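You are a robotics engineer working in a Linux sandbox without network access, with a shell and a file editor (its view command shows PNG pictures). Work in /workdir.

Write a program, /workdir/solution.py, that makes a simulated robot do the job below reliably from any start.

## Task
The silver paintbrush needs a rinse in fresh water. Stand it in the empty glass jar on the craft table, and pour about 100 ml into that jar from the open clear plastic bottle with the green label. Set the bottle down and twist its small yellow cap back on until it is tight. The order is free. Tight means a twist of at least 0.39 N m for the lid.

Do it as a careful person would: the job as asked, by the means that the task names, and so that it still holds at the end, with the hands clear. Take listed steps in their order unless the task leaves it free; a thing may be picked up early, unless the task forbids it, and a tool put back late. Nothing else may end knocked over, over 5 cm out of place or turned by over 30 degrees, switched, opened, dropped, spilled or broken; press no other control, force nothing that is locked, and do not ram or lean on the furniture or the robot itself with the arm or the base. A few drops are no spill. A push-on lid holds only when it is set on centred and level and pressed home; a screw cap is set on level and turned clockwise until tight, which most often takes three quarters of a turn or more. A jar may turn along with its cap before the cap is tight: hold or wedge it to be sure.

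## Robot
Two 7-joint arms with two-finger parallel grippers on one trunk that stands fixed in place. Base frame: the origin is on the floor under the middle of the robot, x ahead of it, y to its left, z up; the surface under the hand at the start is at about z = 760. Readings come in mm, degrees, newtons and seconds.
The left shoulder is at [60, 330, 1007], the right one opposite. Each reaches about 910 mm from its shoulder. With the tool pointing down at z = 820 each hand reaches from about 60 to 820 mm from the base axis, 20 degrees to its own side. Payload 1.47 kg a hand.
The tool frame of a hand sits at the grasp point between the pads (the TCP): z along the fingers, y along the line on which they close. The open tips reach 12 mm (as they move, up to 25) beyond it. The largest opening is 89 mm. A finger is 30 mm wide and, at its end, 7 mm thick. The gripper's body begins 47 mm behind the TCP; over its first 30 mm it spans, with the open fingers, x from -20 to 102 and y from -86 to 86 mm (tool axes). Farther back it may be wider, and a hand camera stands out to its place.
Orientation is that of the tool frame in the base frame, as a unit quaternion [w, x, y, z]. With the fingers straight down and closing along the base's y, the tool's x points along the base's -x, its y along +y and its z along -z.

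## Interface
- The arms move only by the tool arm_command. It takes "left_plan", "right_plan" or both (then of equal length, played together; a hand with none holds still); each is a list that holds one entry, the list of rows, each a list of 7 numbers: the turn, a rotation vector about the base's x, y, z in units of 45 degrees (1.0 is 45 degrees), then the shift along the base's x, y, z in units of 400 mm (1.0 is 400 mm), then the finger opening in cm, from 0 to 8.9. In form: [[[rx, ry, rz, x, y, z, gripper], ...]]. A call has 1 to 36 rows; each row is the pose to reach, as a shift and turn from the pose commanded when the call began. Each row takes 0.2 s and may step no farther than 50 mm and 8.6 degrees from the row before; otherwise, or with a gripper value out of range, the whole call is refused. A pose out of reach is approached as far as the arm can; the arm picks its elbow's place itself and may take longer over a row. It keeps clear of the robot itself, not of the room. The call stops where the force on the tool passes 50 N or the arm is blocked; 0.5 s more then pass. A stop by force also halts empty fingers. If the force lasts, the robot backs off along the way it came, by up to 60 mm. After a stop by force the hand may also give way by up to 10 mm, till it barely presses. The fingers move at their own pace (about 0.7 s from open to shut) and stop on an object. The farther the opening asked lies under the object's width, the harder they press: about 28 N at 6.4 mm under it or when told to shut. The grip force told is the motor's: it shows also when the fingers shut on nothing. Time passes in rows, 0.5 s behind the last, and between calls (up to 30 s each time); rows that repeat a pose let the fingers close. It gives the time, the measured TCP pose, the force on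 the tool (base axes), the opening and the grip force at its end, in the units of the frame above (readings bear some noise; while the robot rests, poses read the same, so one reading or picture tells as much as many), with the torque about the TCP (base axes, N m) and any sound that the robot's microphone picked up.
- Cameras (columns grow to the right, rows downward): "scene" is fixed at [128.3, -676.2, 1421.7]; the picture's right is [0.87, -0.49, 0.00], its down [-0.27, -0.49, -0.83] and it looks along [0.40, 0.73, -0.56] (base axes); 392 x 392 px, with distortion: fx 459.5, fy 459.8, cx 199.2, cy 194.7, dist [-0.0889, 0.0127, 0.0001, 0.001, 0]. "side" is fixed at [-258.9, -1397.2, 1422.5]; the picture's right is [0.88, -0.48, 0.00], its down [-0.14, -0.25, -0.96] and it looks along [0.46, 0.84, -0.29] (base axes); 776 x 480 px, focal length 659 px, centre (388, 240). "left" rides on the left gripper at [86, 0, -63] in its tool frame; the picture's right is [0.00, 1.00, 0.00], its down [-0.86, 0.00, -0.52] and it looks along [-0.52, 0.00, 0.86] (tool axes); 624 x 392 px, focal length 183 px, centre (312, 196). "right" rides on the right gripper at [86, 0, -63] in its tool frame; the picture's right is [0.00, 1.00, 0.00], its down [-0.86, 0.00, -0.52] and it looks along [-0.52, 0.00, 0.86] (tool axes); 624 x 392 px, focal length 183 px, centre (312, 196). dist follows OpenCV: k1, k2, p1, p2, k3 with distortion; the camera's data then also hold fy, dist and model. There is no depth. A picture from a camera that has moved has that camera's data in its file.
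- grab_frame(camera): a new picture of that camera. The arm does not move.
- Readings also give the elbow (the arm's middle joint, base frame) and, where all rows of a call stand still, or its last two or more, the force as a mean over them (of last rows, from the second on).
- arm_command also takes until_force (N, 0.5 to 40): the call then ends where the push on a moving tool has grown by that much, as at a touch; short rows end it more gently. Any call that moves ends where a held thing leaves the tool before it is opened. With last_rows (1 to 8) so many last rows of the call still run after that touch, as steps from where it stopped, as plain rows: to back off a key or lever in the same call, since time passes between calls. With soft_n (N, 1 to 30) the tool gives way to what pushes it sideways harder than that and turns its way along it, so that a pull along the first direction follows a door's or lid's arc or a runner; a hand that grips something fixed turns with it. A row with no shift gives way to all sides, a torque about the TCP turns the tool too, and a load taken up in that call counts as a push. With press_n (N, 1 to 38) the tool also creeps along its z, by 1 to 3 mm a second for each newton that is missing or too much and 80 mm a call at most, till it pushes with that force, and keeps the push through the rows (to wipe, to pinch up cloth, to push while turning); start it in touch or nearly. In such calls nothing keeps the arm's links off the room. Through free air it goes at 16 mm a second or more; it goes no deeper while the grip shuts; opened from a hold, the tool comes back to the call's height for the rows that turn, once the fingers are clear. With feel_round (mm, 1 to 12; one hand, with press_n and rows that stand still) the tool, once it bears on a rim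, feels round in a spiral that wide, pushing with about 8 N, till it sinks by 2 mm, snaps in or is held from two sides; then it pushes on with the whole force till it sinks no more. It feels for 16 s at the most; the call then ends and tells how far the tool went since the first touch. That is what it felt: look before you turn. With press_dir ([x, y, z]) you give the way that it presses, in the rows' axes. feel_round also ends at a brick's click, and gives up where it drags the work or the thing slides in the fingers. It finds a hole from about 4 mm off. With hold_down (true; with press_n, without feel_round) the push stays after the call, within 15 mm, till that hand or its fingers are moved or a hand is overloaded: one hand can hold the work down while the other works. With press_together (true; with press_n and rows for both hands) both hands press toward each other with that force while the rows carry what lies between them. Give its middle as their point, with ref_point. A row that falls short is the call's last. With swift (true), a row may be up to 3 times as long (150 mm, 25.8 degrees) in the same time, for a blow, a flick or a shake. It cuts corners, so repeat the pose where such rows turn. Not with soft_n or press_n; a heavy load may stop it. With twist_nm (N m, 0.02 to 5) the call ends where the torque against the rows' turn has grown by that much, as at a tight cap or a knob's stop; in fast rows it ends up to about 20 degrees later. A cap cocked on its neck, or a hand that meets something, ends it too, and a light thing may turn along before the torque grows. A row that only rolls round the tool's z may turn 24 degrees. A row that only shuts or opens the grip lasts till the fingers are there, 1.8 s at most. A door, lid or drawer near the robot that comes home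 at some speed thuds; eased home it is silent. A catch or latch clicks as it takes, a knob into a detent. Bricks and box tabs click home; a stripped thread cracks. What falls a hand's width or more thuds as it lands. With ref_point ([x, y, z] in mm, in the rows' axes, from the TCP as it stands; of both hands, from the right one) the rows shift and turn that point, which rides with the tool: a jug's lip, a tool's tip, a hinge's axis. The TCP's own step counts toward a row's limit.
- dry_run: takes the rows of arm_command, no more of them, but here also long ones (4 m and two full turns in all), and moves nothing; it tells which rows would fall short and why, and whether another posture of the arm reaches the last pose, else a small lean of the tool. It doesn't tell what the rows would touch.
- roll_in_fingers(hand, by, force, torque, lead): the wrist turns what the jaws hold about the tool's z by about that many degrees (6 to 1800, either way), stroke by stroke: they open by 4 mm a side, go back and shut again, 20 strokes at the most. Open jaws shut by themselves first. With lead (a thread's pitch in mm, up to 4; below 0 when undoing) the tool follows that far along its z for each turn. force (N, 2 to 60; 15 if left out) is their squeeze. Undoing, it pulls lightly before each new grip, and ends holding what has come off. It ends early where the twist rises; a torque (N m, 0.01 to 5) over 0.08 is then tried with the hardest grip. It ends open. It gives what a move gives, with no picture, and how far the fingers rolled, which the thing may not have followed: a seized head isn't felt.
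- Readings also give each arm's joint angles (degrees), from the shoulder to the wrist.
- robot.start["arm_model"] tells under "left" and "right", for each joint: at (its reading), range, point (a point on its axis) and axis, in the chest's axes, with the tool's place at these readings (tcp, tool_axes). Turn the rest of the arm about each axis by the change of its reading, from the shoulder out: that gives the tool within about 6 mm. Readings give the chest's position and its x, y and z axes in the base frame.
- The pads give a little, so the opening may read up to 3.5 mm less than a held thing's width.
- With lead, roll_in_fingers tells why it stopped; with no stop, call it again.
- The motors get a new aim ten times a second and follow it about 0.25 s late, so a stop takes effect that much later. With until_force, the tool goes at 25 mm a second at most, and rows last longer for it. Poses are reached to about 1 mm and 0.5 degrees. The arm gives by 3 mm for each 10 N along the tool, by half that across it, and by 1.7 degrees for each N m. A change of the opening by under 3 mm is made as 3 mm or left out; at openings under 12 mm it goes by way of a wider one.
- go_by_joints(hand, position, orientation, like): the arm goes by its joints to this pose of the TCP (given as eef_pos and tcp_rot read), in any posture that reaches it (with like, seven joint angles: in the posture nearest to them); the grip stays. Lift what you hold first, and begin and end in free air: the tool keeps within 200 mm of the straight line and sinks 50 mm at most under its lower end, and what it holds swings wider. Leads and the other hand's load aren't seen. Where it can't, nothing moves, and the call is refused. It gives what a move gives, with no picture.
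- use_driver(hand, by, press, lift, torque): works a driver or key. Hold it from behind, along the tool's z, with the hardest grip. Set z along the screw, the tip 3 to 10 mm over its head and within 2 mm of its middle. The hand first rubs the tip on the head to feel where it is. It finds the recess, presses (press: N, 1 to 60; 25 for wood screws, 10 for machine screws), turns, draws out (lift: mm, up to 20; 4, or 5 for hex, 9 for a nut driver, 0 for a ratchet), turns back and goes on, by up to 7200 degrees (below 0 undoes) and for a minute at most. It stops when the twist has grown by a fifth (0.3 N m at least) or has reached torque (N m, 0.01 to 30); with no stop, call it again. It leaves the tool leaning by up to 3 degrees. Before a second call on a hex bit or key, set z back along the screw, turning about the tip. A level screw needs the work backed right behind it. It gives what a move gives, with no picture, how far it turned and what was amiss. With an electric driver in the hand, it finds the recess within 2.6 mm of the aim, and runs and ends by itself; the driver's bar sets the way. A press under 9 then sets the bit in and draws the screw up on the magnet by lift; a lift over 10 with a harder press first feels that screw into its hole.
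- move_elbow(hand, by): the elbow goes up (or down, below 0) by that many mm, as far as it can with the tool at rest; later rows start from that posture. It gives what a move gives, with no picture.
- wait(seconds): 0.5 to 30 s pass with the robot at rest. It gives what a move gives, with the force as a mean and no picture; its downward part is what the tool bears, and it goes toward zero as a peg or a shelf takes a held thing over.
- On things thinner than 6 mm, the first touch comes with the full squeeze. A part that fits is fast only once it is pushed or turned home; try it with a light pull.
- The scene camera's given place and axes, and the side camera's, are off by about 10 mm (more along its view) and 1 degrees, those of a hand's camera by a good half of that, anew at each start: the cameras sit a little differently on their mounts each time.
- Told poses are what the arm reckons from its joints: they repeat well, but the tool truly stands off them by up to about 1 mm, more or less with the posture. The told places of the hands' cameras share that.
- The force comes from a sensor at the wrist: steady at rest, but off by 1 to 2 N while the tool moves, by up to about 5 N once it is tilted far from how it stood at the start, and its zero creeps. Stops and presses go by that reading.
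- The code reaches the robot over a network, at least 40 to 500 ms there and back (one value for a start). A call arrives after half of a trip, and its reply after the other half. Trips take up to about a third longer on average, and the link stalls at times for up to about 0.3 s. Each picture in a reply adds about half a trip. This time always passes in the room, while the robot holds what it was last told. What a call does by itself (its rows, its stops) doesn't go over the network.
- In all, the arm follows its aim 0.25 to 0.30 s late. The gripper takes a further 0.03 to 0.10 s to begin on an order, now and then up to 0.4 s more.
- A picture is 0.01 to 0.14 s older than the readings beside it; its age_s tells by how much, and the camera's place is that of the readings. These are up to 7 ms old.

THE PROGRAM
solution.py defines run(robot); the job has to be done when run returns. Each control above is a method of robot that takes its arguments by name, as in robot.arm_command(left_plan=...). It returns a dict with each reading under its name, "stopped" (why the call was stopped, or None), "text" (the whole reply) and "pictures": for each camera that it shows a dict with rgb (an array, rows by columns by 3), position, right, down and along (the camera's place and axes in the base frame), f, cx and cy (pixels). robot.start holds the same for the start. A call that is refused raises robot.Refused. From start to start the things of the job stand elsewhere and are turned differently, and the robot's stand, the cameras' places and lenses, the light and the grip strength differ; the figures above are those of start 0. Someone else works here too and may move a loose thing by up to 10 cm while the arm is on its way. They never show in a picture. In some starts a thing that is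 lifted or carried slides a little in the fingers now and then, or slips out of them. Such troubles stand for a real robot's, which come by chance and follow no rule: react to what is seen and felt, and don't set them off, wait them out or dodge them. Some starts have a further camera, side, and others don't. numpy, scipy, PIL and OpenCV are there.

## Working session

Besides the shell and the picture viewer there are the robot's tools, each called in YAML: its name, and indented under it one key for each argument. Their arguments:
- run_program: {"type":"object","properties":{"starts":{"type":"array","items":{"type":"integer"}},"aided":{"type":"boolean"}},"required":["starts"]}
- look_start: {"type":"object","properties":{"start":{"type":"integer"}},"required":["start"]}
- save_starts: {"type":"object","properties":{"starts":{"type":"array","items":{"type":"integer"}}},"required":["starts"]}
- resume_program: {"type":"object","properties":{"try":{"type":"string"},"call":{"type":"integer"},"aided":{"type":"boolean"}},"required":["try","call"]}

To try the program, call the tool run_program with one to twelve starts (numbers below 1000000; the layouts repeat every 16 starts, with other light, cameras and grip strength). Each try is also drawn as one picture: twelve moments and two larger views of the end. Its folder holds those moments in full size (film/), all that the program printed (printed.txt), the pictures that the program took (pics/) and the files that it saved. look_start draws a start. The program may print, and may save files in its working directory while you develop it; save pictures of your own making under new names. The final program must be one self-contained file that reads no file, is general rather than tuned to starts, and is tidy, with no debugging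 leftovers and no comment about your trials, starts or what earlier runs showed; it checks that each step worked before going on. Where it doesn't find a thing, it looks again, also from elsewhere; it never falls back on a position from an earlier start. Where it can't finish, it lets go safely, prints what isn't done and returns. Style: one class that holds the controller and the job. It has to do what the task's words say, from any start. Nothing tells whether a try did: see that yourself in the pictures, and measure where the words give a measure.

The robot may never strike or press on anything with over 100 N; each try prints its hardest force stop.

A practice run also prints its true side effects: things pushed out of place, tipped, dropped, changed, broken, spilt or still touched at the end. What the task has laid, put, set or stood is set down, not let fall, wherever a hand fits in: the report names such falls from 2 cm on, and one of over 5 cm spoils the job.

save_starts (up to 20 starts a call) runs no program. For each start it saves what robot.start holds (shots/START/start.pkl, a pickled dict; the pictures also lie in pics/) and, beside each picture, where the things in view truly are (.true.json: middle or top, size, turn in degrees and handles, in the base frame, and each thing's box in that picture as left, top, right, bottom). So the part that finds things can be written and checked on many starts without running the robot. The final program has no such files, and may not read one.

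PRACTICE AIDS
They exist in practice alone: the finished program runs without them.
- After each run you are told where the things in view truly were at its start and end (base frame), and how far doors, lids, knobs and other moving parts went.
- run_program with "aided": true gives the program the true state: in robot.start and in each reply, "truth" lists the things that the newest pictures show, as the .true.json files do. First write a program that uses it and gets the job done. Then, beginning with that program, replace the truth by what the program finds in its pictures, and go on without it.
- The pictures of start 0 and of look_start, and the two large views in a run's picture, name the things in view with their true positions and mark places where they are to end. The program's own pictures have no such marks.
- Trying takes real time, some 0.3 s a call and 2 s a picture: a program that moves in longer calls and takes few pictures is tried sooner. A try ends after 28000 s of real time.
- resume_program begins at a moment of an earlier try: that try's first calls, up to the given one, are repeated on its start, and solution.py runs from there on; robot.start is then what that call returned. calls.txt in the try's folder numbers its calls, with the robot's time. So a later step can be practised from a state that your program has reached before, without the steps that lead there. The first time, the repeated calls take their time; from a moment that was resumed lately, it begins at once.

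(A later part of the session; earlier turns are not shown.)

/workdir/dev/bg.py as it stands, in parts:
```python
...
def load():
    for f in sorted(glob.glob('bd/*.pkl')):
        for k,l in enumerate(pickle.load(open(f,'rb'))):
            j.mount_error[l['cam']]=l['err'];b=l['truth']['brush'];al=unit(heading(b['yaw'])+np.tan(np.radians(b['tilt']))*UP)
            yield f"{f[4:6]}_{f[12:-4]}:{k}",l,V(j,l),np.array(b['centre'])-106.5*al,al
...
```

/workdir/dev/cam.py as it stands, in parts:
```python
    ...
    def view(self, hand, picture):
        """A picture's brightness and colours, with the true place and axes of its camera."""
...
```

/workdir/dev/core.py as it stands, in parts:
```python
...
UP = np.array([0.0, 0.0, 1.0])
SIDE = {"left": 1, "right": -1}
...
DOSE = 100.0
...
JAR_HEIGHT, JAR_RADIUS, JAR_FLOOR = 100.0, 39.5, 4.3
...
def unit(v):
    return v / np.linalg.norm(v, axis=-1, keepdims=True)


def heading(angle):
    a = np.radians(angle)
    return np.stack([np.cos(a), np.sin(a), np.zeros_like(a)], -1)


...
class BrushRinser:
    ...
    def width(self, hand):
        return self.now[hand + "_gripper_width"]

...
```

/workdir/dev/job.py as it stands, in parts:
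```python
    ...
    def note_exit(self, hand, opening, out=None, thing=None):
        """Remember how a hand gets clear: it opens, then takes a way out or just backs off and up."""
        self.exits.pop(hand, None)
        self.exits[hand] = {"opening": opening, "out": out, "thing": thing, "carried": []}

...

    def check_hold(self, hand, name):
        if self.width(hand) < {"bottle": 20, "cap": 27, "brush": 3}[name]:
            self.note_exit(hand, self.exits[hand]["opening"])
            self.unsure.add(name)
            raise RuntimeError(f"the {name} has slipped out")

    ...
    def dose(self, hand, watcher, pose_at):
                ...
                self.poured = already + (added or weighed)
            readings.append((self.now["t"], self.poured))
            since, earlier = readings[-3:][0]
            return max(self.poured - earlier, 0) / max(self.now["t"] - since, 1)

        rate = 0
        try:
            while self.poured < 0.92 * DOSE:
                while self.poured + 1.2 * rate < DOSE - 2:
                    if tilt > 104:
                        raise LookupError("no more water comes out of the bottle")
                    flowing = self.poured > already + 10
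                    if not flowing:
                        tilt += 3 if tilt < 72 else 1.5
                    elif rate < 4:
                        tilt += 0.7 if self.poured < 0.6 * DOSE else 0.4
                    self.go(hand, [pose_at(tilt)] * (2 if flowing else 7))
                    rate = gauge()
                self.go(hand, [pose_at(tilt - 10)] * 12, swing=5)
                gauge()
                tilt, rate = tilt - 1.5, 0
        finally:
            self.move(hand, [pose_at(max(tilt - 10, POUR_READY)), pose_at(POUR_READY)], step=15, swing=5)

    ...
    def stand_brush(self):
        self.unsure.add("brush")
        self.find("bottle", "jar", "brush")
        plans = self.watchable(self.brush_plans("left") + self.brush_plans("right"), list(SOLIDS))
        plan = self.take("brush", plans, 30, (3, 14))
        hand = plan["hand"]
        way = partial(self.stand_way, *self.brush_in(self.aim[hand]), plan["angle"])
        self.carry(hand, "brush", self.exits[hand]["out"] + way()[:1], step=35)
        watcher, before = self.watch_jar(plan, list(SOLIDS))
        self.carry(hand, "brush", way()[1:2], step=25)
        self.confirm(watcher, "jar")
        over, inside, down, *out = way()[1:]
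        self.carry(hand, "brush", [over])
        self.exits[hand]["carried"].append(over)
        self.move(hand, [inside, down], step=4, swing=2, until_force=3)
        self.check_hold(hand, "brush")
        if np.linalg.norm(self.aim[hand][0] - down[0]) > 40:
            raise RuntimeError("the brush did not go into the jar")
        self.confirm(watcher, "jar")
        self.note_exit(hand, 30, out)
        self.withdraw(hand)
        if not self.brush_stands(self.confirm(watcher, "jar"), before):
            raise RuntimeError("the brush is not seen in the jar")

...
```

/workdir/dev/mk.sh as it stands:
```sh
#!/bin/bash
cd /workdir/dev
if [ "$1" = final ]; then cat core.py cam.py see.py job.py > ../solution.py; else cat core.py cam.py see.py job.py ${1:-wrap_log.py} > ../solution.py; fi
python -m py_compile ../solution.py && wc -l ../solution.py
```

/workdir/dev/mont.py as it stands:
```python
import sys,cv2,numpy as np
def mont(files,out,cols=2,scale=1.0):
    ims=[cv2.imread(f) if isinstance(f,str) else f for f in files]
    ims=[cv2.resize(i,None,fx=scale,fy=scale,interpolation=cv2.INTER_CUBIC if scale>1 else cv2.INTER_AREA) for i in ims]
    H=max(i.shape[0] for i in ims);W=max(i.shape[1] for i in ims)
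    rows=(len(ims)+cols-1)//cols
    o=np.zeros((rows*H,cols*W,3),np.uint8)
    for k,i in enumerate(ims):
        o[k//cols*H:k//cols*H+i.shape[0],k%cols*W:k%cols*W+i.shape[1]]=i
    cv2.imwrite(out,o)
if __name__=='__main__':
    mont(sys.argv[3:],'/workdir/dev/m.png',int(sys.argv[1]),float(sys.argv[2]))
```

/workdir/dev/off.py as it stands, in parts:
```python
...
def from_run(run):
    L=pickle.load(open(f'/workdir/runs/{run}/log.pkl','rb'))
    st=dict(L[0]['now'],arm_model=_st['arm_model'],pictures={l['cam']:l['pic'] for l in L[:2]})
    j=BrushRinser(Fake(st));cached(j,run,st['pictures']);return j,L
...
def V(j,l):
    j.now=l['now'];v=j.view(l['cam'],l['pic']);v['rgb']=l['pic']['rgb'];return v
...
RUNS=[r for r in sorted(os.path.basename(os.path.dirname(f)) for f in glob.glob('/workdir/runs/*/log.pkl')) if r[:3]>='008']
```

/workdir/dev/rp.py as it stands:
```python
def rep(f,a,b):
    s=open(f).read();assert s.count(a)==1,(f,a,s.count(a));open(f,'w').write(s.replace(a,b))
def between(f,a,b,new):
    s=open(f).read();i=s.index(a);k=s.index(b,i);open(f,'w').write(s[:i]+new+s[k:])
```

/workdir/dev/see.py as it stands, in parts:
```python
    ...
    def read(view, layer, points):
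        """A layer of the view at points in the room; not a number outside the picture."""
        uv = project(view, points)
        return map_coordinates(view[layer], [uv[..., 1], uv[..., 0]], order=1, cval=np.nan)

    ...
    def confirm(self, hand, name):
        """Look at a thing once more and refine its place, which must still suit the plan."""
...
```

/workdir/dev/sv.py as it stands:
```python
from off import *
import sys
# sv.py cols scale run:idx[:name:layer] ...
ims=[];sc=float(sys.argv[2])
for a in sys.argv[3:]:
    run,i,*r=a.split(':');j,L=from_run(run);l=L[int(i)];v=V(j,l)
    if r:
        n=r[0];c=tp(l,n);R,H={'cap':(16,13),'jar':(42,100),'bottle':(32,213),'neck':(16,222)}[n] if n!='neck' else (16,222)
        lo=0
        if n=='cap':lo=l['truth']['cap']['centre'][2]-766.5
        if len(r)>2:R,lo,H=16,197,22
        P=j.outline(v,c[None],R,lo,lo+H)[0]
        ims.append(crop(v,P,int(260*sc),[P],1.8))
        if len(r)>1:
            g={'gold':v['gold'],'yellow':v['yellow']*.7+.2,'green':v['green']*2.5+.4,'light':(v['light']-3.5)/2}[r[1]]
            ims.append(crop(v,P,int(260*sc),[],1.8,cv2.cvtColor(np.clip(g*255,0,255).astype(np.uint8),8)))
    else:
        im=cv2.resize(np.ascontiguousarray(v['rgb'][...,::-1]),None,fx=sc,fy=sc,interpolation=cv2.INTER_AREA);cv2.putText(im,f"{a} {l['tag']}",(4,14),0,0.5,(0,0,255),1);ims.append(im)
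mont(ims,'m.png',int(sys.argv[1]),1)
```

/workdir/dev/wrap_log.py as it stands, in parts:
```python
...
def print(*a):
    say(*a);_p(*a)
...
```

```bash
cd /workdir/dev; cat > bs2.py <<'E'
from off import *
import sys
def score(j,view):
    out, fits = heading(np.arange(0, 360, 3))[:, None], []
    for foot, rim in product((-38, -34, -30), (28, 32, 36)):
        along = unit((rim - foot) * out + (JAR_HEIGHT - JAR_FLOOR) * UP)
        line = j.at["jar"] + foot * out + JAR_FLOOR * UP + np.arange(90, 191, 5)[:, None] * along
        sideways = 9 * unit(np.cross(along, view["place"] - line))
        on, *off = (j.read(view, "white", line + k * sideways) for k in (0, 1, -1))
        ridge = on - np.maximum(*off)
        fits.append(np.nan_to_num(np.tanh(ridge / 0.06)).mean(1).max())
    return max(fits)
pos=[];neg=[]
for run in [r for r in RUNS if r[:3]>='019']:
    j,L=from_run(run)
    C=[i for i,l in enumerate(L) if l['tag']=='confirm<stand_brush']
    if not C:continue
    for i,l in enumerate(L):
        if 'jar' not in l['at']:continue
        j.at=l['at']
        if l['tag'].startswith('survey') and i<C[0]:neg.append((round(score(j,V(j,l)),2),run,i))
        elif (i==C[-1] and len(C)>=3) or (run=='025_start108' and i>C[-1]):pos.append((round(score(j,V(j,l)),2),run[-3:],i,l['tag'][:6]))
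print(len(neg),sorted(neg)[-8:]);print(len(pos),' '.join(f'{a}:{b}:{c}:{d}' for a,b,c,d in sorted(pos)))
E
python bs2.py
```

```text
46 [(np.float32(0.19), '023_start60', 48), (np.float32(0.22), '021_start51', 55), (np.float32(0.24), '021_start58', 13), (np.float32(0.46), '021_start51', 9), (np.float32(0.6), '021_start55', 48), (np.float32(0.64), '025_start113', 46), (np.float32(0.83), '023_start39', 46), (np.float32(1.0), '024_start103', 51)]
66 0.05999999865889549:t30:51:confir 0.05999999865889549:t58:48:confir 0.20000000298023224:t59:61:confir 0.2199999988079071:106:58:confir 0.2800000011920929:100:54:confir 0.2800000011920929:t57:51:confir 0.33000001311302185:114:58:confir 0.3400000035762787:118:59:confir 0.3400000035762787:t54:51:confir 0.41999998688697815:102:48:confir 0.44999998807907104:105:58:confir 0.46000000834465027:101:53:confir 0.46000000834465027:119:61:confir 0.47999998927116394:108:51:survey 0.49000000953674316:103:58:confir 0.5199999809265137:104:60:confir 0.5299999713897705:110:63:confir 0.5699999928474426:117:50:confir 0.6200000047683716:113:53:confir 0.6600000262260437:109:52:confir 0.6700000166893005:t60:55:confir 0.7300000190734863:t39:53:confir 0.7799999713897705:116:51:confir 0.8299999833106995:111:57:confir 0.8299999833106995:t58:71:confir 0.8399999737739563:107:50:confir 0.8999999761581421:t50:53:confir 0.8999999761581421:t62:56:confir 0.9100000262260437:t52:50:confir 0.9200000166893005:t51:62:confir 0.949999988079071:t43:53:confir 0.9599999785423279:t56:61:confir 0.9900000095367432:115:63:confir 0.9900000095367432:t55:55:confir 0.9900000095367432:t61:51:confir 1.0:108:52:survey 1.0:108:53:confir 1.0:108:54:survey 1.0:108:55:confir 1.0:108:56:survey 1.0:108:57:confir 1.0:108:58:survey 1.0:108:59:confir 1.0:108:60:survey 1.0:108:61:confir 1.0:108:62:survey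 1.0:108:63:confir 1.0:108:64:survey 1.0:108:65:confir 1.0:108:66:survey 1.0:108:67:confir 1.0:108:68:survey 1.0:108:69:confir 1.0:108:70:survey 1.0:108:71:confir 1.0:108:72:survey 1.0:108:73:confir 1.0:108:74:survey 1.0:108:75:confir 1.0:108:76:survey 1.0:108:77:confir 1.0:108:78:survey 1.0:108:79:confir 1.0:112:60:confir 1.0:t51:52:confir 1.0:t53:52:confir
```

```bash
cd /workdir/dev; cat > e.py <<'E'
from rp import *
rep('job.py','''        self.check_hold(hand, "brush")
        if np.linalg.norm(self.aim[hand][0] - down[0]) > 40:
            raise RuntimeError("the brush did not go into the jar")
        self.confirm(watcher, "jar")
        self.note_exit(hand, 30, out)
''','''        arrived = np.linalg.norm(self.aim[hand][0] - down[0]) < 40
        if self.holds(hand, "brush"):
            if not arrived:
                raise RuntimeError("the brush did not go into the jar")
            self.confirm(watcher, "jar")
        self.note_exit(hand, 30, out if arrived else None)
''')
rep('job.py','''    def check_hold(self, hand, name):
        if self.width(hand) < {"bottle": 20, "cap": 27, "brush": 3}[name]:
''','''    def holds(self, hand, name):
        return self.width(hand) > {"bottle": 20, "cap": 27, "brush": 3}[name]

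    def check_hold(self, hand, name):
        if not self.holds(hand, name):
''')
rep('job.py','''                while self.poured + 1.2 * rate < DOSE - 2:''','''                while self.poured + 1.2 * rate < DOSE - 3:''')
rep('job.py','''                    elif rate < 4:
                        tilt += 0.7 if self.poured < 0.6 * DOSE else 0.4
''','''                    elif rate < 4:
                        tilt += np.interp(self.poured / DOSE, [0.4, 0.8], [0.7, 0.25])
''')
E
python e.py; ./mk.sh
```

```text
1333 ../solution.py
```

run_program:
  starts: [120,121,122,123,124,125,126,127,128,129,130,131]

```text
start 120: the program ran to its end; ended at 392 s after 203 calls; force stops 0; side effects: none; picture: runs/026_start120/film.png
truly, at the start (base frame, mm): round paintbrush middle [626.0, 49.0, 777.0], turned 90.0 degrees; rinse jar top [359.0, -322.0, 765.0], turned 80.0 degrees; water bottle middle [396.0, 290.0, 866.0], turned -25.0 degrees; rinsing jar middle [359.0, -322.0, 810.0], turned 80.0 degrees; lid middle [350.0, 170.0, 766.0], turned -90.0 degrees; ochre paint pan middle [517.0, 328.0, 773.0], turned -60.0 degrees; rust paint pan middle [544.0, 280.0, 774.0], turned -60.0 degrees; sepia paint pan middle [571.0, 233.0, 774.0], turned -60.0 degrees; cobalt paint pan middle [554.0, 349.0, 773.0], turned -60.0 degrees; violet paint pan middle [581.0, 301.0, 774.0], turned -60.0 degrees; black paint pan middle [598.0, 185.0, 774.0], turned -60.0 degrees; navy paint pan middle [608.0, 254.0, 774.0], turned -60.0 degrees; olive paint pan middle [590.0, 370.0, 773.0], turned -60.0 degrees; pine paint pan middle [617.0, 322.0, 774.0], turned -60.0 degrees; watercolour box middle [623.0, 262.0, 770.0], turned -60.0 degrees; indigo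 paint pan middle [635.0, 206.0, 774.0], turned -60.0 degrees
truly, at the end (base frame, mm): round paintbrush middle [360.0, -344.0, 852.0], turned 101.0 degrees; rinse jar top [359.0, -321.0, 765.0], turned 80.0 degrees; water bottle middle [393.0, 301.0, 866.0], turned -29.0 degrees; rinsing jar middle [359.0, -321.0, 810.0], turned 80.0 degrees; lid middle [393.0, 301.0, 970.0], turned 7.0 degrees; happy birthday stamp middle [525.0, -420.0, 774.0], turned -86.0 degrees; sponge middle [515.0, 520.0, 776.0]; ochre paint pan middle [517.0, 328.0, 773.0], turned -60.0 degrees
truly, parts that move: stamp press lid turns from 0 (shut) to 178 (open) degrees: -0.2 at the start, -0.2 to -0.2 on the way, -0.2 at the end
creep [-5.4  0.  -6.9] 87.8
weighed 102 drift 0 seen 104
poured 104 t 392.1 calls 203 looks 57

start 121: the program ran to its end; ended at 413 s after 188 calls; force stops 0; side effects: none; picture: runs/026_start121/film.png
truly, at the start (base frame, mm): round paintbrush middle [626.0, 48.0, 777.0], turned 90.0 degrees; rinse jar top [257.0, -64.0, 765.0], turned -158.0 degrees; water bottle middle [555.0, -40.0, 866.0], turned 97.0 degrees; rinsing jar middle [257.0, -64.0, 810.0], turned -158.0 degrees; lid middle [350.0, 170.0, 766.0], turned -90.0 degrees
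truly, at the end (base frame, mm): round paintbrush middle [243.0, -83.0, 852.0], turned 60.0 degrees; rinse jar top [257.0, -64.0, 765.0], turned -158.0 degrees; water bottle middle [556.0, -40.0, 866.0], turned 105.0 degrees; rinsing jar middle [257.0, -64.0, 810.0], turned -158.0 degrees; happy birthday stamp middle [525.0, -420.0, 774.0], turned -86.0 degrees; sponge middle [515.0, 520.0, 776.0]; ochre paint pan middle [517.0, 328.0, 773.0], turned -60.0 degrees
weighed 153 drift -20 seen 97
poured 97 t 412.6 calls 188 looks 50

start 122: the program ran to its end; ended at 386 s after 188 calls; force stops 0; side effects: none; picture: runs/026_start122/film.png
truly, at the start (base frame, mm): round paintbrush middle [626.0, 48.0, 777.0], turned 90.0 degrees; rinse jar top [367.0, -314.0, 765.0], turned 159.0 degrees; water bottle middle [241.0, -31.0, 866.0], turned 141.0 degrees; rinsing jar middle [367.0, -314.0, 810.0], turned 159.0 degrees; lid middle [350.0, 170.0, 766.0], turned -90.0 degrees; balloon card middle [596.0, 62.0, 760.0], turned -90.0 degrees; black paint pan middle [598.0, 185.0, 774.0], turned -60.0 degrees; white paint pan middle [626.0, 137.0, 774.0], turned -60.0 degrees; sepia paint pan middle [571.0, 233.0, 774.0], turned -60.0 degrees; happy birthday stamp middle [525.0, -420.0, 774.0], turned -86.0 degrees; rust paint pan middle [544.0, 280.0, 774.0], turned -60.0 degrees
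truly, at the end (base frame, mm): round paintbrush middle [366.0, -335.0, 852.0], turned 101.0 degrees; rinse jar top [367.0, -311.0, 765.0], turned 159.0 degrees; water bottle middle [233.0, -30.0, 866.0], turned 150.0 degrees; rinsing jar middle [367.0, -311.0, 810.0], turned 159.0 degrees; happy birthday stamp middle [525.0, -420.0, 774.0], turned -86.0 degrees; lid middle [233.0, -30.0, 970.0], turned -4.0 degrees; sponge middle [515.0, 520.0, 776.0]; ochre paint pan middle [517.0, 328.0, 773.0], turned -60.0 degrees
truly, parts that move: stamp press lid turns from 0 (shut) to 178 (open) degrees: -0.2 at the start, -0.2 to -0.2 on the way, -0.2 at the end
creep [-5.5  0.  -8.4] 83.4
weighed 61 drift 0 seen 100
poured 100 t 386.0 calls 188 looks 50

start 123: the program ran to its end; ended at 436 s after 205 calls; force stops 0; side effects: none; picture: runs/026_start123/film.png
truly, at the start (base frame, mm): round paintbrush middle [676.0, -2.0, 777.0], turned 90.0 degrees; rinse jar top [321.0, 46.0, 765.0], turned -3.0 degrees; water bottle middle [550.0, -83.0, 866.0], turned 16.0 degrees; rinsing jar middle [321.0, 46.0, 810.0], turned -3.0 degrees; lid middle [400.0, 120.0, 766.0], turned -90.0 degrees
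truly, at the end (base frame, mm): round paintbrush middle [342.0, 35.0, 852.0], turned 159.0 degrees; rinse jar top [321.0, 46.0, 765.0], turned -3.0 degrees; water bottle middle [550.0, -78.0, 866.0], turned 16.0 degrees; rinsing jar middle [321.0, 46.0, 810.0], turned -3.0 degrees
creep [-5.2  0.  -5.4] 94.6
weighed 133 drift 0 seen 92
poured 92 t 435.7 calls 205 looks 55

start 124: the program ran to its end; ended at 478 s after 223 calls; force stops 0; side effects: none; picture: runs/026_start124/film.png
truly, at the start (base frame, mm): round paintbrush middle [676.0, 48.0, 777.0], turned 90.0 degrees; rinse jar top [430.0, -322.0, 765.0], turned 2.0 degrees; water bottle middle [521.0, -70.0, 866.0], turned 153.0 degrees; rinsing jar middle [430.0, -322.0, 810.0], turned 2.0 degrees; lid middle [400.0, 170.0, 766.0], turned -90.0 degrees; balloon card middle [646.0, 62.0, 760.0], turned -90.0 degrees; sepia paint pan middle [621.0, 233.0, 774.0], turned -60.0 degrees; black paint pan middle [648.0, 185.0, 774.0], turned -60.0 degrees; rust paint pan middle [594.0, 280.0, 774.0], turned -60.0 degrees
truly, at the end (base frame, mm): round paintbrush middle [438.0, -345.0, 852.0], turned 98.0 degrees; rinse jar top [430.0, -322.0, 765.0], turned 2.0 degrees; water bottle middle [520.0, -63.0, 866.0], turned 151.0 degrees; rinsing jar middle [430.0, -322.0, 810.0], turned 2.0 degrees
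creep [-5.2  0.  -5.4] 104.7
weighed 82 drift 0 seen 95
! stand_brush 179 367.7 the brush is not seen where it was ['take', 'confirm']
poured 95 t 478.3 calls 223 looks 60

start 125: the program ran to its end; ended at 471 s after 234 calls; force stops 0; side effects: none; picture: runs/026_start125/film.png
truly, at the start (base frame, mm): round paintbrush middle [676.0, -52.0, 777.0], turned 90.0 degrees; rinse jar top [334.0, -322.0, 765.0], turned -14.0 degrees; water bottle middle [298.0, -31.0, 866.0], turned 85.0 degrees; rinsing jar middle [334.0, -322.0, 810.0], turned -14.0 degrees; sponge middle [565.0, 420.0, 776.0]; watercolour box lid middle [620.0, 635.0, 767.0], turned -87.0 degrees
truly, at the end (base frame, mm): round paintbrush middle [394.0, -356.0, 852.0], turned 99.0 degrees; rinse jar top [394.0, -332.0, 765.0], turned -13.0 degrees; water bottle middle [294.0, -30.0, 866.0], turned 104.0 degrees; rinsing jar middle [394.0, -332.0, 810.0], turned -13.0 degrees; lid middle [294.0, -30.0, 970.0], turned 12.0 degrees
! pour 27 55.1 the jar is not where it was ['watch_jar', 'confirm']
set down (np.float64(2.1), array([297.2, -29.8, 760. ]), 15) {'brush'}
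weighed 112 drift 0 seen 97
poured 97 t 471.0 calls 234 looks 62

start 126: the program ran to its end; ended at 397 s after 204 calls; force stops 0; side effects: none; picture: runs/026_start126/film.png
truly, at the start (base frame, mm): round paintbrush middle [626.0, -52.0, 777.0], turned 90.0 degrees; rinse jar top [320.0, -340.0, 765.0], turned -84.0 degrees; water bottle middle [328.0, 3.0, 866.0], turned -76.0 degrees; rinsing jar middle [320.0, -340.0, 810.0], turned -84.0 degrees; lid middle [350.0, 70.0, 766.0], turned -90.0 degrees; sepia paint pan middle [571.0, 133.0, 774.0], turned -60.0 degrees; rust paint pan middle [544.0, 180.0, 774.0], turned -60.0 degrees; black paint pan middle [598.0, 85.0, 774.0], turned -60.0 degrees; ochre paint pan middle [517.0, 228.0, 773.0], turned -60.0 degrees; white paint pan middle [626.0, 37.0, 774.0], turned -60.0 degrees; balloon card middle [596.0, -38.0, 760.0], turned -90.0 degrees; navy paint pan middle [608.0, 153.0, 774.0], turned -60.0 degrees; violet paint pan middle [581.0, 201.0, 774.0], turned -60.0 degrees; indigo paint pan middle [635.0, 106.0, 774.0], turned -60.0 degrees; cobalt paint pan middle [554.0, 249.0, 773.0], turned -60.0 degrees; watercolour box middle [623.0, 162.0, 770.0], turned -60.0 degrees
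truly, at the end (base frame, mm): round paintbrush middle [313.0, -318.0, 852.0], turned -81.0 degrees; rinse jar top [320.0, -340.0, 765.0], turned -84.0 degrees; water bottle middle [318.0, 8.0, 866.0], turned -74.0 degrees; rinsing jar middle [320.0, -340.0, 810.0], turned -84.0 degrees; sponge middle [515.0, 420.0, 776.0]; happy birthday stamp middle [525.0, -520.0, 774.0], turned -86.0 degrees; lid middle [318.0, 8.0, 970.0], turned 0.0 degrees
creep [ -9.1   0.  -12.5] 91.1
weighed 61 drift -20 seen 100
poured 100 t 397.2 calls 204 looks 58

start 127: the program ran to its end; ended at 389 s after 197 calls; force stops 0; side effects: none; picture: runs/026_start127/film.png
truly, at the start (base frame, mm): round paintbrush middle [626.0, 48.0, 777.0], turned 90.0 degrees; rinse jar top [327.0, 72.0, 765.0], turned -132.0 degrees; water bottle middle [540.0, -38.0, 866.0], turned 27.0 degrees; rinsing jar middle [327.0, 72.0, 810.0], turned -132.0 degrees; lid middle [350.0, 170.0, 766.0], turned -90.0 degrees
truly, at the end (base frame, mm): round paintbrush middle [305.0, 65.0, 852.0], turned 20.0 degrees; rinse jar top [327.0, 72.0, 765.0], turned -132.0 degrees; water bottle middle [540.0, -38.0, 866.0], turned 26.0 degrees; rinsing jar middle [327.0, 72.0, 810.0], turned -132.0 degrees; happy birthday stamp middle [525.0, -420.0, 774.0], turned -86.0 degrees; sponge middle [515.0, 520.0, 776.0]; ochre paint pan middle [517.0, 328.0, 773.0], turned -60.0 degrees
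weighed 102 drift -10 seen 94
poured 94 t 388.9 calls 197 looks 53

start 128: the program ran to its end; ended at 582 s after 230 calls; force stops 0; side effects: none; picture: runs/026_start128/film.png
truly, at the start (base frame, mm): round paintbrush middle [626.0, -51.0, 777.0], turned 90.0 degrees; rinse jar top [324.0, -156.0, 765.0], turned -31.0 degrees; water bottle middle [421.0, -47.0, 866.0], turned -77.0 degrees; rinsing jar middle [324.0, -156.0, 810.0], turned -31.0 degrees; lid middle [350.0, 70.0, 766.0], turned -90.0 degrees; ochre paint pan middle [517.0, 228.0, 773.0], turned -60.0 degrees; rust paint pan middle [544.0, 180.0, 774.0], turned -60.0 degrees; sepia paint pan middle [571.0, 133.0, 774.0], turned -60.0 degrees; cobalt paint pan middle [554.0, 249.0, 773.0], turned -60.0 degrees; violet paint pan middle [581.0, 201.0, 774.0], turned -60.0 degrees; black paint pan middle [598.0, 85.0, 774.0], turned -60.0 degrees; navy paint pan middle [608.0, 154.0, 774.0], turned -60.0 degrees; watercolour box middle [623.0, 162.0, 770.0], turned -60.0 degrees; indigo paint pan middle [635.0, 106.0, 774.0], turned -60.0 degrees; white paint pan middle [626.0, 37.0, 774.0], turned -60.0 degrees; olive paint pan middle [590.0, 270.0, 773.0], turned -60.0 degrees
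truly, at the end (base frame, mm): round paintbrush middle [337.0, -169.0, 852.0], turned 141.0 degrees; rinse jar top [322.0, -152.0, 765.0], turned -30.0 degrees; water bottle middle [421.0, -48.0, 866.0], turned -76.0 degrees; rinsing jar middle [322.0, -152.0, 810.0], turned -30.0 degrees; sponge middle [515.0, 420.0, 776.0]; lid middle [421.0, -48.0, 970.0], turned 8.0 degrees; happy birthday stamp middle [525.0, -520.0, 774.0], turned -86.0 degrees
! pour 17 42.0 the fingers did not get round the bottle ['take']
! pour 29 78.0 the fingers did not get round the bottle ['take']
! pour 41 114.1 the fingers did not get round the bottle ['take']
weighed 71 drift 10 seen 104
poured 104 t 581.6 calls 230 looks 59

start 129: the program ran to its end; ended at 428 s after 190 calls; force stops 0; side effects: none; picture: runs/026_start129/film.png
truly, at the start (base frame, mm): round paintbrush middle [676.0, -2.0, 777.0], turned 90.0 degrees; rinse jar top [341.0, -227.0, 765.0], turned -159.0 degrees; water bottle middle [497.0, -54.0, 866.0], turned -122.0 degrees; rinsing jar middle [341.0, -227.0, 810.0], turned -159.0 degrees; lid middle [400.0, 120.0, 766.0], turned -90.0 degrees; rust paint pan middle [594.0, 230.0, 774.0], turned -60.0 degrees; ochre paint pan middle [567.0, 278.0, 773.0], turned -60.0 degrees; sepia paint pan middle [621.0, 183.0, 774.0], turned -60.0 degrees; black paint pan middle [648.0, 135.0, 774.0], turned -60.0 degrees
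truly, at the end (base frame, mm): round paintbrush middle [351.0, -247.0, 852.0], turned 121.0 degrees; rinse jar top [340.0, -226.0, 765.0], turned -159.0 degrees; water bottle middle [497.0, -55.0, 866.0], turned -134.0 degrees; rinsing jar middle [340.0, -226.0, 810.0], turned -159.0 degrees; lid middle [497.0, -55.0, 970.0], turned 7.0 degrees
weighed 112 drift 0 seen 104
poured 104 t 428.1 calls 190 looks 51

start 130: the program ran to its end; ended at 446 s after 181 calls; force stops 0; side effects: none; picture: runs/026_start130/film.png
truly, at the start (base frame, mm): round paintbrush middle [626.0, -2.0, 777.0], turned 90.0 degrees; rinse jar top [322.0, -28.0, 765.0], turned 83.0 degrees; water bottle middle [332.0, 218.0, 866.0], turned -143.0 degrees; rinsing jar middle [322.0, -28.0, 810.0], turned 83.0 degrees; lid middle [350.0, 120.0, 766.0], turned -90.0 degrees
truly, at the end (base frame, mm): round paintbrush middle [404.0, 43.0, 851.0], turned 162.0 degrees; rinse jar top [382.0, 51.0, 765.0], turned 84.0 degrees; water bottle middle [331.0, 218.0, 866.0], turned -142.0 degrees; rinsing jar middle [382.0, 51.0, 810.0], turned 84.0 degrees; sponge middle [515.0, 470.0, 776.0]; happy birthday stamp middle [525.0, -470.0, 774.0], turned -86.0 degrees
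! pour 27 65.5 the jar is not where it was ['watch_jar', 'confirm']
weighed 92 drift -41 seen 107
! close_bottle 142 306.8 no clear way was found ['fetch_cap', 'take', 'enter']
! close_bottle 142 306.8 no clear way was found ['fetch_cap', 'take', 'enter']
! close_bottle 142 306.8 no clear way was found ['fetch_cap', 'take', 'enter']
! close_bottle 142 306.8 no clear way was found ['fetch_cap', 'take', 'enter']
! close_bottle 142 306.8 no clear way was found ['fetch_cap', 'take', 'enter']
! close_bottle 142 306.8 no clear way was found ['fetch_cap', 'take', 'enter']
! close_bottle 142 306.8 no clear way was found ['fetch_cap', 'take', 'enter']
! close_bottle 142 306.8 no clear way was found ['fetch_cap', 'take', 'enter']
! close_bottle 142 306.8 no clear way was found ['fetch_cap', 'take', 'enter']
! close_bottle 142 306.8 no clear way was found ['fetch_cap', 'take', 'enter']
! close_bottle 142 306.8 no clear way was found ['fetch_cap', 'take', 'enter']
! close_bottle 142 306.8 no clear way was found ['fetch_cap', 'take', 'enter']
! close_bottle 142 306.8 no clear way was found ['fetch_cap', 'take', 'enter']
! close_bottle 142 306.8 no clear way was found ['fetch_cap', 'take', 'enter']
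! close_bottle 142 306.8 no clear way was found ['fetch_cap', 'take', 'enter']
Not done: screwing the cap on (no clear way was found).
poured 107 t 446.2 calls 181 looks 53

start 131: the program ran to its end; ended at 3228 s after 1439 calls; force stops 0; side effects: none; picture: runs/026_start131/film.png
truly, at the start (base frame, mm): round paintbrush middle [626.0, -51.0, 777.0], turned 90.0 degrees; rinse jar top [400.0, -385.0, 765.0], turned 172.0 degrees; water bottle middle [221.0, -104.0, 866.0], turned -107.0 degrees; rinsing jar middle [400.0, -385.0, 810.0], turned 172.0 degrees; happy birthday stamp middle [525.0, -520.0, 774.0], turned -86.0 degrees; lid middle [350.0, 70.0, 766.0], turned -90.0 degrees; thank you stamp middle [585.0, -525.0, 774.0], turned -96.0 degrees; blank card middle [595.0, -385.0, 762.0], turned -92.0 degrees; pink craft mat middle [605.0, -494.0, 761.0], turned -90.0 degrees; clear yay stamp middle [556.0, -618.0, 764.0], turned -94.0 degrees; ink blending tool middle [660.0, -530.0, 793.0], turned -90.0 degrees; sepia paint pan middle [571.0, 133.0, 774.0], turned -60.0 degrees; black paint pan middle [598.0, 85.0, 774.0], turned -60.0 degrees; rust paint pan middle [544.0, 180.0, 774.0], turned -60.0 degrees
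truly, at the end (base frame, mm): round paintbrush middle [637.0, -28.0, 779.0], turned 82.0 degrees; rinse jar top [400.0, -385.0, 765.0], turned 172.0 degrees; water bottle middle [201.0, -102.0, 866.0], turned -15.0 degrees; rinsing jar middle [400.0, -385.0, 810.0], turned 172.0 degrees; lid middle [201.0, -102.0, 970.0], turned 3.0 degrees; sponge middle [515.0, 420.0, 776.0]; happy birthday stamp middle [525.0, -520.0, 774.0], turned -86.0 degrees
85 547.5 the jar is not seen where it was ['watch_jar', 'confirm']
set down [] {'jar', 'brush'}
! pour 341 649.4 the jar is not seen where it was ['watch_jar', 'confirm']
! pour 403 788.4 the jar is not seen where it was ['watch_jar', 'confirm']
set down [] {'jar', 'brush'}
! pour 459 901.4 the jar is not seen where it was ['watch_jar', 'confirm']
set down [] {'jar', 'brush'}
! pour 515 1018.7 the jar is not seen where it was ['watch_jar', 'confirm']
set down [] {'jar', 'brush'}
! pour 571 1119.4 the jar is not seen where it was ['watch_jar', 'confirm']
set down (np.float64(2.9), array([ 209.4, -103. ,  760. ]), 15) {'jar', 'brush'}
! pour 623 1216.2 the bottle has slid in the fingers ['bring', 'check_bottle']
! pour 646 1282.7 the jar is not seen where it was ['watch_jar', 'confirm']
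! pour 703 1395.4 the jar is not seen where it was ['watch_jar', 'confirm']
set down (np.float64(2.1), array([ 204. , -101.4,  760. ]), 15) {'jar', 'brush'}
! pour 760 1504.5 the jar is not seen where it was ['watch_jar', 'confirm']
set down [] {'jar', 'brush'}
Not done: pouring 100 ml into the jar (the jar is not seen where it was).
! stand_brush 873 1766.4 the jar is not seen where it was ['watch_jar', 'confirm']
! stand_brush 914 1873.1 the jar is not seen where it was ['watch_jar', 'confirm']
! stand_brush 955 1979.4 the jar is not seen where it was ['watch_jar', 'confirm']
! stand_brush 996 2090.8 the jar is not seen where it was ['watch_jar', 'confirm']
! stand_brush 1037 2204.7 the jar is not seen where it was ['watch_jar', 'confirm']
! stand_brush 1078 2317.0 the jar is not seen where it was ['watch_jar', 'confirm']
! stand_brush 1119 2424.9 the jar is not seen where it was ['watch_jar', 'confirm']
! stand_brush 1160 2532.0 the jar is not seen where it was ['watch_jar', 'confirm']
! stand_brush 1201 2645.0 the jar is not seen where it was ['watch_jar', 'confirm']
! stand_brush 1247 2747.6 the jar is not seen where it was ['watch_jar', 'confirm']
! stand_brush 1288 2850.4 the jar is not seen where it was ['watch_jar', 'confirm']
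! stand_brush 1329 2957.0 the jar is not seen where it was ['watch_jar', 'confirm']
! stand_brush 1357 3026.3 the brush is not seen where it was ['take', 'confirm']
! stand_brush 1383 3099.2 the jar is not seen where it was ['watch_jar', 'confirm']
! stand_brush 1424 3198.4 the jar is not seen where it was ['watch_jar', 'confirm']
Not done: standing the brush in the jar (the jar is not seen where it was).
poured 0 t 3227.8 calls 1439 looks 278
```

```bash
cd /workdir/runs; sed -n 1,400p 026_start131/out.txt | grep -E "LOOK|fit jar|STEP|^!" | cut -c1-110 | head -64; cd ../dev; python sv.py 2 1 026_start131:0 026_start131:1 026_start131:6 026_start131:7 026_start131:8 026_start131:9
```

```text
     fit jar [ 398.3 -385.9] [38. 62.] err 
== STEP pour 11.9
   LOOK 2 left survey<find
     fit jar [520.1 434.9] [22.] err 
   LOOK 3 right survey<find
     fit jar [ 399.1 -384.3] [79.] err 
   LOOK 4 right confirm<take
   LOOK 5 right confirm<take
   LOOK 6 right check_bottle<bring
   LOOK 7 right check_bottle<bring
   LOOK 8 left confirm<watch_jar
     fit jar [ 401.  -386.5] [33.] err 
! pour 35 65.2 the jar is not seen where it was ['watch_jar', 'confirm']
   LOOK 9 left withdraw<withdraw_all
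     fit jar [ 401.4 -386.9] [32.] err 
   LOOK 10 left survey<find
     fit jar [ 397.1 -383.7] [26.] err 
   LOOK 11 left survey<find
     fit jar [477.9  -1.9] [27.] err 
   LOOK 12 left survey<find
     fit jar [384.7 120.5] [27.] err 
   LOOK 13 left survey<find
     fit jar [519.7 446.1] [30.] err 
   LOOK 14 left survey<find
     fit jar [519.1 434.8] [34.] err 
   LOOK 15 right withdraw<withdraw_all
== STEP pour 126.6
   LOOK 16 right survey<find
     fit jar [ 396.4 -382. ] [71.] err 
   LOOK 17 right confirm<take
   LOOK 18 right confirm<take
   LOOK 19 right check_bottle<bring
   LOOK 20 right check_bottle<bring
   LOOK 21 left confirm<watch_jar
     fit jar [ 399.4 -385.8] [27.] err 
! pour 97 172.8 the jar is not seen where it was ['watch_jar', 'confirm']
   LOOK 22 left withdraw<withdraw_all
     fit jar [ 398.3 -386.5] [28.] err 
   LOOK 23 left survey<find
     fit jar [484.8  10.3] [28.] err 
   LOOK 24 left survey<find
     fit jar [384.1 119.7] [27.] err 
   LOOK 25 left survey<find
     fit jar [520.5 446.9] [32.] err 
   LOOK 26 left survey<find
     fit jar [521.7 431.3] [34.] err 
   LOOK 27 right withdraw<withdraw_all
== STEP pour 234.3
   LOOK 28 right survey<find
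     fit jar [ 397.5 -382.4] [83.] err 
   LOOK 29 right confirm<take
   LOOK 30 right confirm<take
   LOOK 31 right check_bottle<bring
   LOOK 32 right check_bottle<bring
   LOOK 33 left confirm<watch_jar
     fit jar [ 399.4 -386.6] [26.] err 
! pour 154 280.0 the jar is not seen where it was ['watch_jar', 'confirm']
   LOOK 34 left withdraw<withdraw_all
     fit jar [ 399.4 -386.6] [25.] err 
   LOOK 35 left survey<find
     fit jar [386.5 120.1] [27.] err 
   LOOK 36 left survey<find
     fit jar [484.4  10.4] [29.] err 
   LOOK 37 left survey<find
```

View /workdir/dev/m.png

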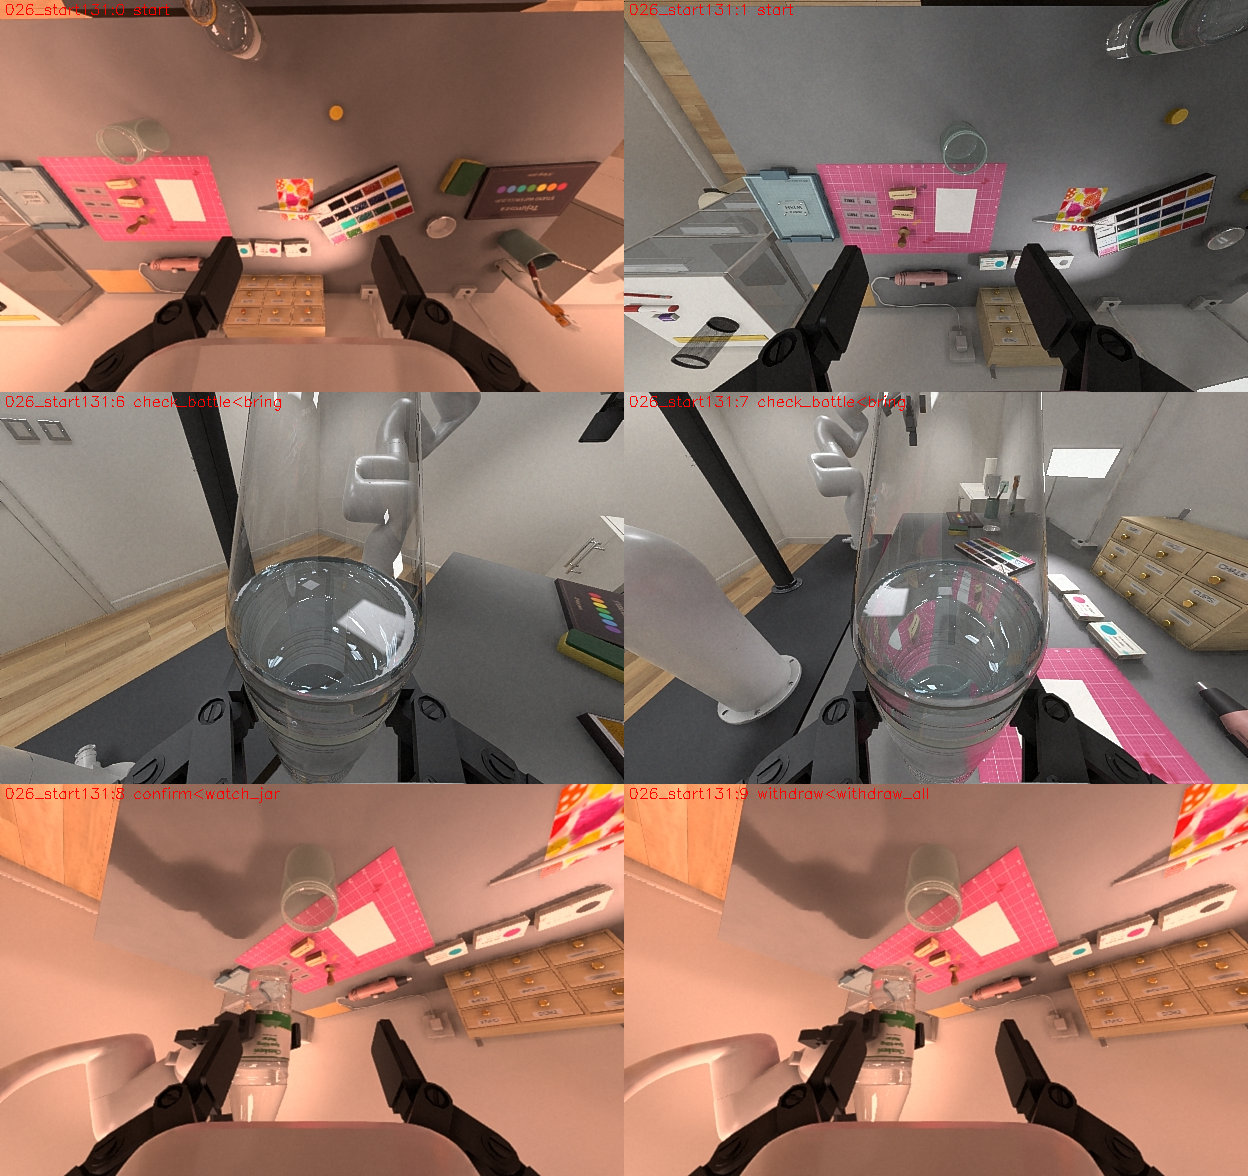

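save_starts:
  starts: [200,201,202,203,204,205,206,207,208,209,210,211,212,213,214,215,216,217,218,219]

```text
shots/200: start.pkl, pics/000_scene.true.json, pics/000_right.true.json, pics/000_left.true.json, pics/000_side.true.json
shots/201: start.pkl, pics/000_scene.true.json, pics/000_right.true.json, pics/000_left.true.json, pics/000_side.true.json
shots/202: start.pkl, pics/000_scene.true.json, pics/000_right.true.json, pics/000_left.true.json, pics/000_side.true.json
shots/203: start.pkl, pics/000_scene.true.json, pics/000_right.true.json, pics/000_left.true.json, pics/000_side.true.json
shots/204: start.pkl, pics/000_scene.true.json, pics/000_right.true.json, pics/000_left.true.json, pics/000_side.true.json
shots/205: start.pkl, pics/000_scene.true.json, pics/000_right.true.json, pics/000_left.true.json, pics/000_side.true.json
shots/206: start.pkl, pics/000_scene.true.json, pics/000_right.true.json, pics/000_left.true.json, pics/000_side.true.json
shots/207: start.pkl, pics/000_scene.true.json, pics/000_right.true.json, pics/000_left.true.json, pics/000_side.true.json
shots/208: start.pkl, pics/000_scene.true.json, pics/000_right.true.json, pics/000_left.true.json, pics/000_side.true.json
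shots/209: start.pkl, pics/000_scene.true.json, pics/000_right.true.json, pics/000_left.true.json, pics/000_side.true.json
shots/210: start.pkl, pics/000_scene.true.json, pics/000_right.true.json, pics/000_left.true.json, pics/000_side.true.json
shots/211: start.pkl, pics/000_scene.true.json, pics/000_right.true.json, pics/000_left.true.json, pics/000_side.true.json
shots/212: start.pkl, pics/000_scene.true.json, pics/000_right.true.json, pics/000_left.true.json, pics/000_side.true.json
shots/213: start.pkl, pics/000_scene.true.json, pics/000_right.true.json, pics/000_left.true.json, pics/000_side.true.json
shots/214: start.pkl, pics/000_scene.true.json, pics/000_right.true.json, pics/000_left.true.json, pics/000_side.true.json
shots/215: start.pkl, pics/000_scene.true.json, pics/000_right.true.json, pics/000_left.true.json, pics/000_side.true.json
shots/216: start.pkl, pics/000_scene.true.json, pics/000_right.true.json, pics/000_left.true.json, pics/000_side.true.json
shots/217: start.pkl, pics/000_scene.true.json, pics/000_right.true.json, pics/000_left.true.json, pics/000_side.true.json
shots/218: start.pkl, pics/000_scene.true.json, pics/000_right.true.json, pics/000_left.true.json, pics/000_side.true.json
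shots/219: start.pkl, pics/000_scene.true.json, pics/000_right.true.json, pics/000_left.true.json, pics/000_side.true.json
```

```bash
cd /workdir/dev; cat > wb.py <<'E'
from off import *
rows=[]
for run in RUNS:
    L=pickle.load(open(f'/workdir/runs/{run}/log.pkl','rb'))
    for h in SIDE:
        C=[]
        for l in [l for l in L if l['cam']==h][:25]:
            lg=np.log(l['pic']['rgb'][::4,::4].astype(np.float32)+8);li=lg.mean(2);c=lg-li[...,None]
            C.append(np.r_[np.median(c.reshape(-1,3),0),np.median(li)])
        C=np.array(C);rows.append((np.abs(C[0,:3]).max(),run,h,C[0],np.median(C,0),C.std(0)))
for r in sorted(rows,key=lambda r:-r[0])[:12]:print(*r[1:])
print(len(rows),np.percentile([r[0] for r in rows],[50,75,90,95]),np.percentile([r[3][3] for r in rows],[0,5,50,95,100]))
E
python wb.py; df -h /workdir | tail -1; du -sh /workdir/runs /workdir/shots
```

```text
026_start131 left [ 0.27 -0.05 -0.22  4.75] [ 0.27 -0.05 -0.22  4.75] [0.01 0.   0.01 0.15]
018_start38 right [ 0.15 -0.03 -0.12  4.83] [ 0.15 -0.03 -0.12  4.88] [0.02 0.   0.02 0.07]
017_start30 left [ 0.1   0.   -0.1   5.01] [ 0.09  0.   -0.1   4.96] [0.   0.   0.   0.05]
020_start30 left [ 0.1   0.   -0.1   5.01] [ 0.09  0.   -0.1   4.95] [0.01 0.   0.01 0.08]
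023_start30 left [ 0.1   0.   -0.1   5.01] [ 0.09  0.   -0.09  4.99] [0.01 0.   0.   0.04]
026_start121 right [ 0.09 -0.02 -0.07  5.25] [ 0.07 -0.02 -0.05  5.01] [0.01 0.   0.01 0.07]
026_start128 right [ 0.09 -0.01 -0.08  4.95] [ 0.07 -0.01 -0.05  4.84] [0.02 0.   0.02 0.05]
017_start29 left [ 0.09 -0.02 -0.06  5.12] [ 0.09 -0.02 -0.06  5.06] [0.   0.   0.   0.05]
017_start30 right [ 0.09 -0.   -0.08  4.88] [ 0.09 -0.   -0.08  4.91] [0.01 0.   0.02 0.11]
020_start30 right [ 0.09 -0.   -0.08  4.88] [ 0.1  -0.   -0.1   4.95] [0.01 0.   0.01 0.1 ]
023_start30 right [ 0.09 -0.   -0.08  4.88] [ 0.1  -0.   -0.09  4.95] [0.02 0.   0.02 0.09]
009_start12 right [ 0.09 -0.03 -0.06  4.93] [ 0.1  -0.03 -0.07  5.  ] [0.   0.   0.01 0.09]
250 [0.03 0.05 0.07 0.09] [4.68 4.78 4.96 5.15 5.29]
/dev/vda        252G  9.3G   72G  12% /
6.8G	/workdir/runs
244M	/workdir/shots
```

save_starts:
  starts: [220,221,222,223,224,225,226,227,228,229,230,231,232,233,234,235,236,237,238,239]

```text
shots/220: start.pkl, pics/000_scene.true.json, pics/000_right.true.json, pics/000_left.true.json, pics/000_side.true.json
shots/221: start.pkl, pics/000_scene.true.json, pics/000_right.true.json, pics/000_left.true.json, pics/000_side.true.json
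shots/222: start.pkl, pics/000_scene.true.json, pics/000_right.true.json, pics/000_left.true.json, pics/000_side.true.json
shots/223: start.pkl, pics/000_scene.true.json, pics/000_right.true.json, pics/000_left.true.json, pics/000_side.true.json
shots/224: start.pkl, pics/000_scene.true.json, pics/000_right.true.json, pics/000_left.true.json, pics/000_side.true.json
shots/225: start.pkl, pics/000_scene.true.json, pics/000_right.true.json, pics/000_left.true.json, pics/000_side.true.json
shots/226: start.pkl, pics/000_scene.true.json, pics/000_right.true.json, pics/000_left.true.json, pics/000_side.true.json
shots/227: start.pkl, pics/000_scene.true.json, pics/000_right.true.json, pics/000_left.true.json, pics/000_side.true.json
shots/228: start.pkl, pics/000_scene.true.json, pics/000_right.true.json, pics/000_left.true.json, pics/000_side.true.json
shots/229: start.pkl, pics/000_scene.true.json, pics/000_right.true.json, pics/000_left.true.json, pics/000_side.true.json
shots/230: start.pkl, pics/000_scene.true.json, pics/000_right.true.json, pics/000_left.true.json, pics/000_side.true.json
shots/231: start.pkl, pics/000_scene.true.json, pics/000_right.true.json, pics/000_left.true.json, pics/000_side.true.json
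shots/232: start.pkl, pics/000_scene.true.json, pics/000_right.true.json, pics/000_left.true.json, pics/000_side.true.json
shots/233: start.pkl, pics/000_scene.true.json, pics/000_right.true.json, pics/000_left.true.json, pics/000_side.true.json
shots/234: start.pkl, pics/000_scene.true.json, pics/000_right.true.json, pics/000_left.true.json, pics/000_side.true.json
shots/235: start.pkl, pics/000_scene.true.json, pics/000_right.true.json, pics/000_left.true.json, pics/000_side.true.json
shots/236: start.pkl, pics/000_scene.true.json, pics/000_right.true.json, pics/000_left.true.json, pics/000_side.true.json
shots/237: start.pkl, pics/000_scene.true.json, pics/000_right.true.json, pics/000_left.true.json, pics/000_side.true.json
shots/238: start.pkl, pics/000_scene.true.json, pics/000_right.true.json, pics/000_left.true.json, pics/000_side.true.json
shots/239: start.pkl, pics/000_scene.true.json, pics/000_right.true.json, pics/000_left.true.json, pics/000_side.true.json
```

save_starts:
  starts: [240,241,242,243,244,245,246,247,248,249,250,251,252,253,254,255,256,257,258,259]

```text
shots/240: start.pkl, pics/000_scene.true.json, pics/000_right.true.json, pics/000_left.true.json, pics/000_side.true.json
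shots/241: start.pkl, pics/000_scene.true.json, pics/000_right.true.json, pics/000_left.true.json, pics/000_side.true.json
shots/242: start.pkl, pics/000_scene.true.json, pics/000_right.true.json, pics/000_left.true.json, pics/000_side.true.json
shots/243: start.pkl, pics/000_scene.true.json, pics/000_right.true.json, pics/000_left.true.json, pics/000_side.true.json
shots/244: start.pkl, pics/000_scene.true.json, pics/000_right.true.json, pics/000_left.true.json, pics/000_side.true.json
shots/245: start.pkl, pics/000_scene.true.json, pics/000_right.true.json, pics/000_left.true.json, pics/000_side.true.json
shots/246: start.pkl, pics/000_scene.true.json, pics/000_right.true.json, pics/000_left.true.json, pics/000_side.true.json
shots/247: start.pkl, pics/000_scene.true.json, pics/000_right.true.json, pics/000_left.true.json, pics/000_side.true.json
shots/248: start.pkl, pics/000_scene.true.json, pics/000_right.true.json, pics/000_left.true.json, pics/000_side.true.json
shots/249: start.pkl, pics/000_scene.true.json, pics/000_right.true.json, pics/000_left.true.json, pics/000_side.true.json
shots/250: start.pkl, pics/000_scene.true.json, pics/000_right.true.json, pics/000_left.true.json, pics/000_side.true.json
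shots/251: start.pkl, pics/000_scene.true.json, pics/000_right.true.json, pics/000_left.true.json, pics/000_side.true.json
shots/252: start.pkl, pics/000_scene.true.json, pics/000_right.true.json, pics/000_left.true.json, pics/000_side.true.json
shots/253: start.pkl, pics/000_scene.true.json, pics/000_right.true.json, pics/000_left.true.json, pics/000_side.true.json
shots/254: start.pkl, pics/000_scene.true.json, pics/000_right.true.json, pics/000_left.true.json, pics/000_side.true.json
shots/255: start.pkl, pics/000_scene.true.json, pics/000_right.true.json, pics/000_left.true.json, pics/000_side.true.json
shots/256: start.pkl, pics/000_scene.true.json, pics/000_right.true.json, pics/000_left.true.json, pics/000_side.true.json
shots/257: start.pkl, pics/000_scene.true.json, pics/000_right.true.json, pics/000_left.true.json, pics/000_side.true.json
shots/258: start.pkl, pics/000_scene.true.json, pics/000_right.true.json, pics/000_left.true.json, pics/000_side.true.json
shots/259: start.pkl, pics/000_scene.true.json, pics/000_right.true.json, pics/000_left.true.json, pics/000_side.true.json
```

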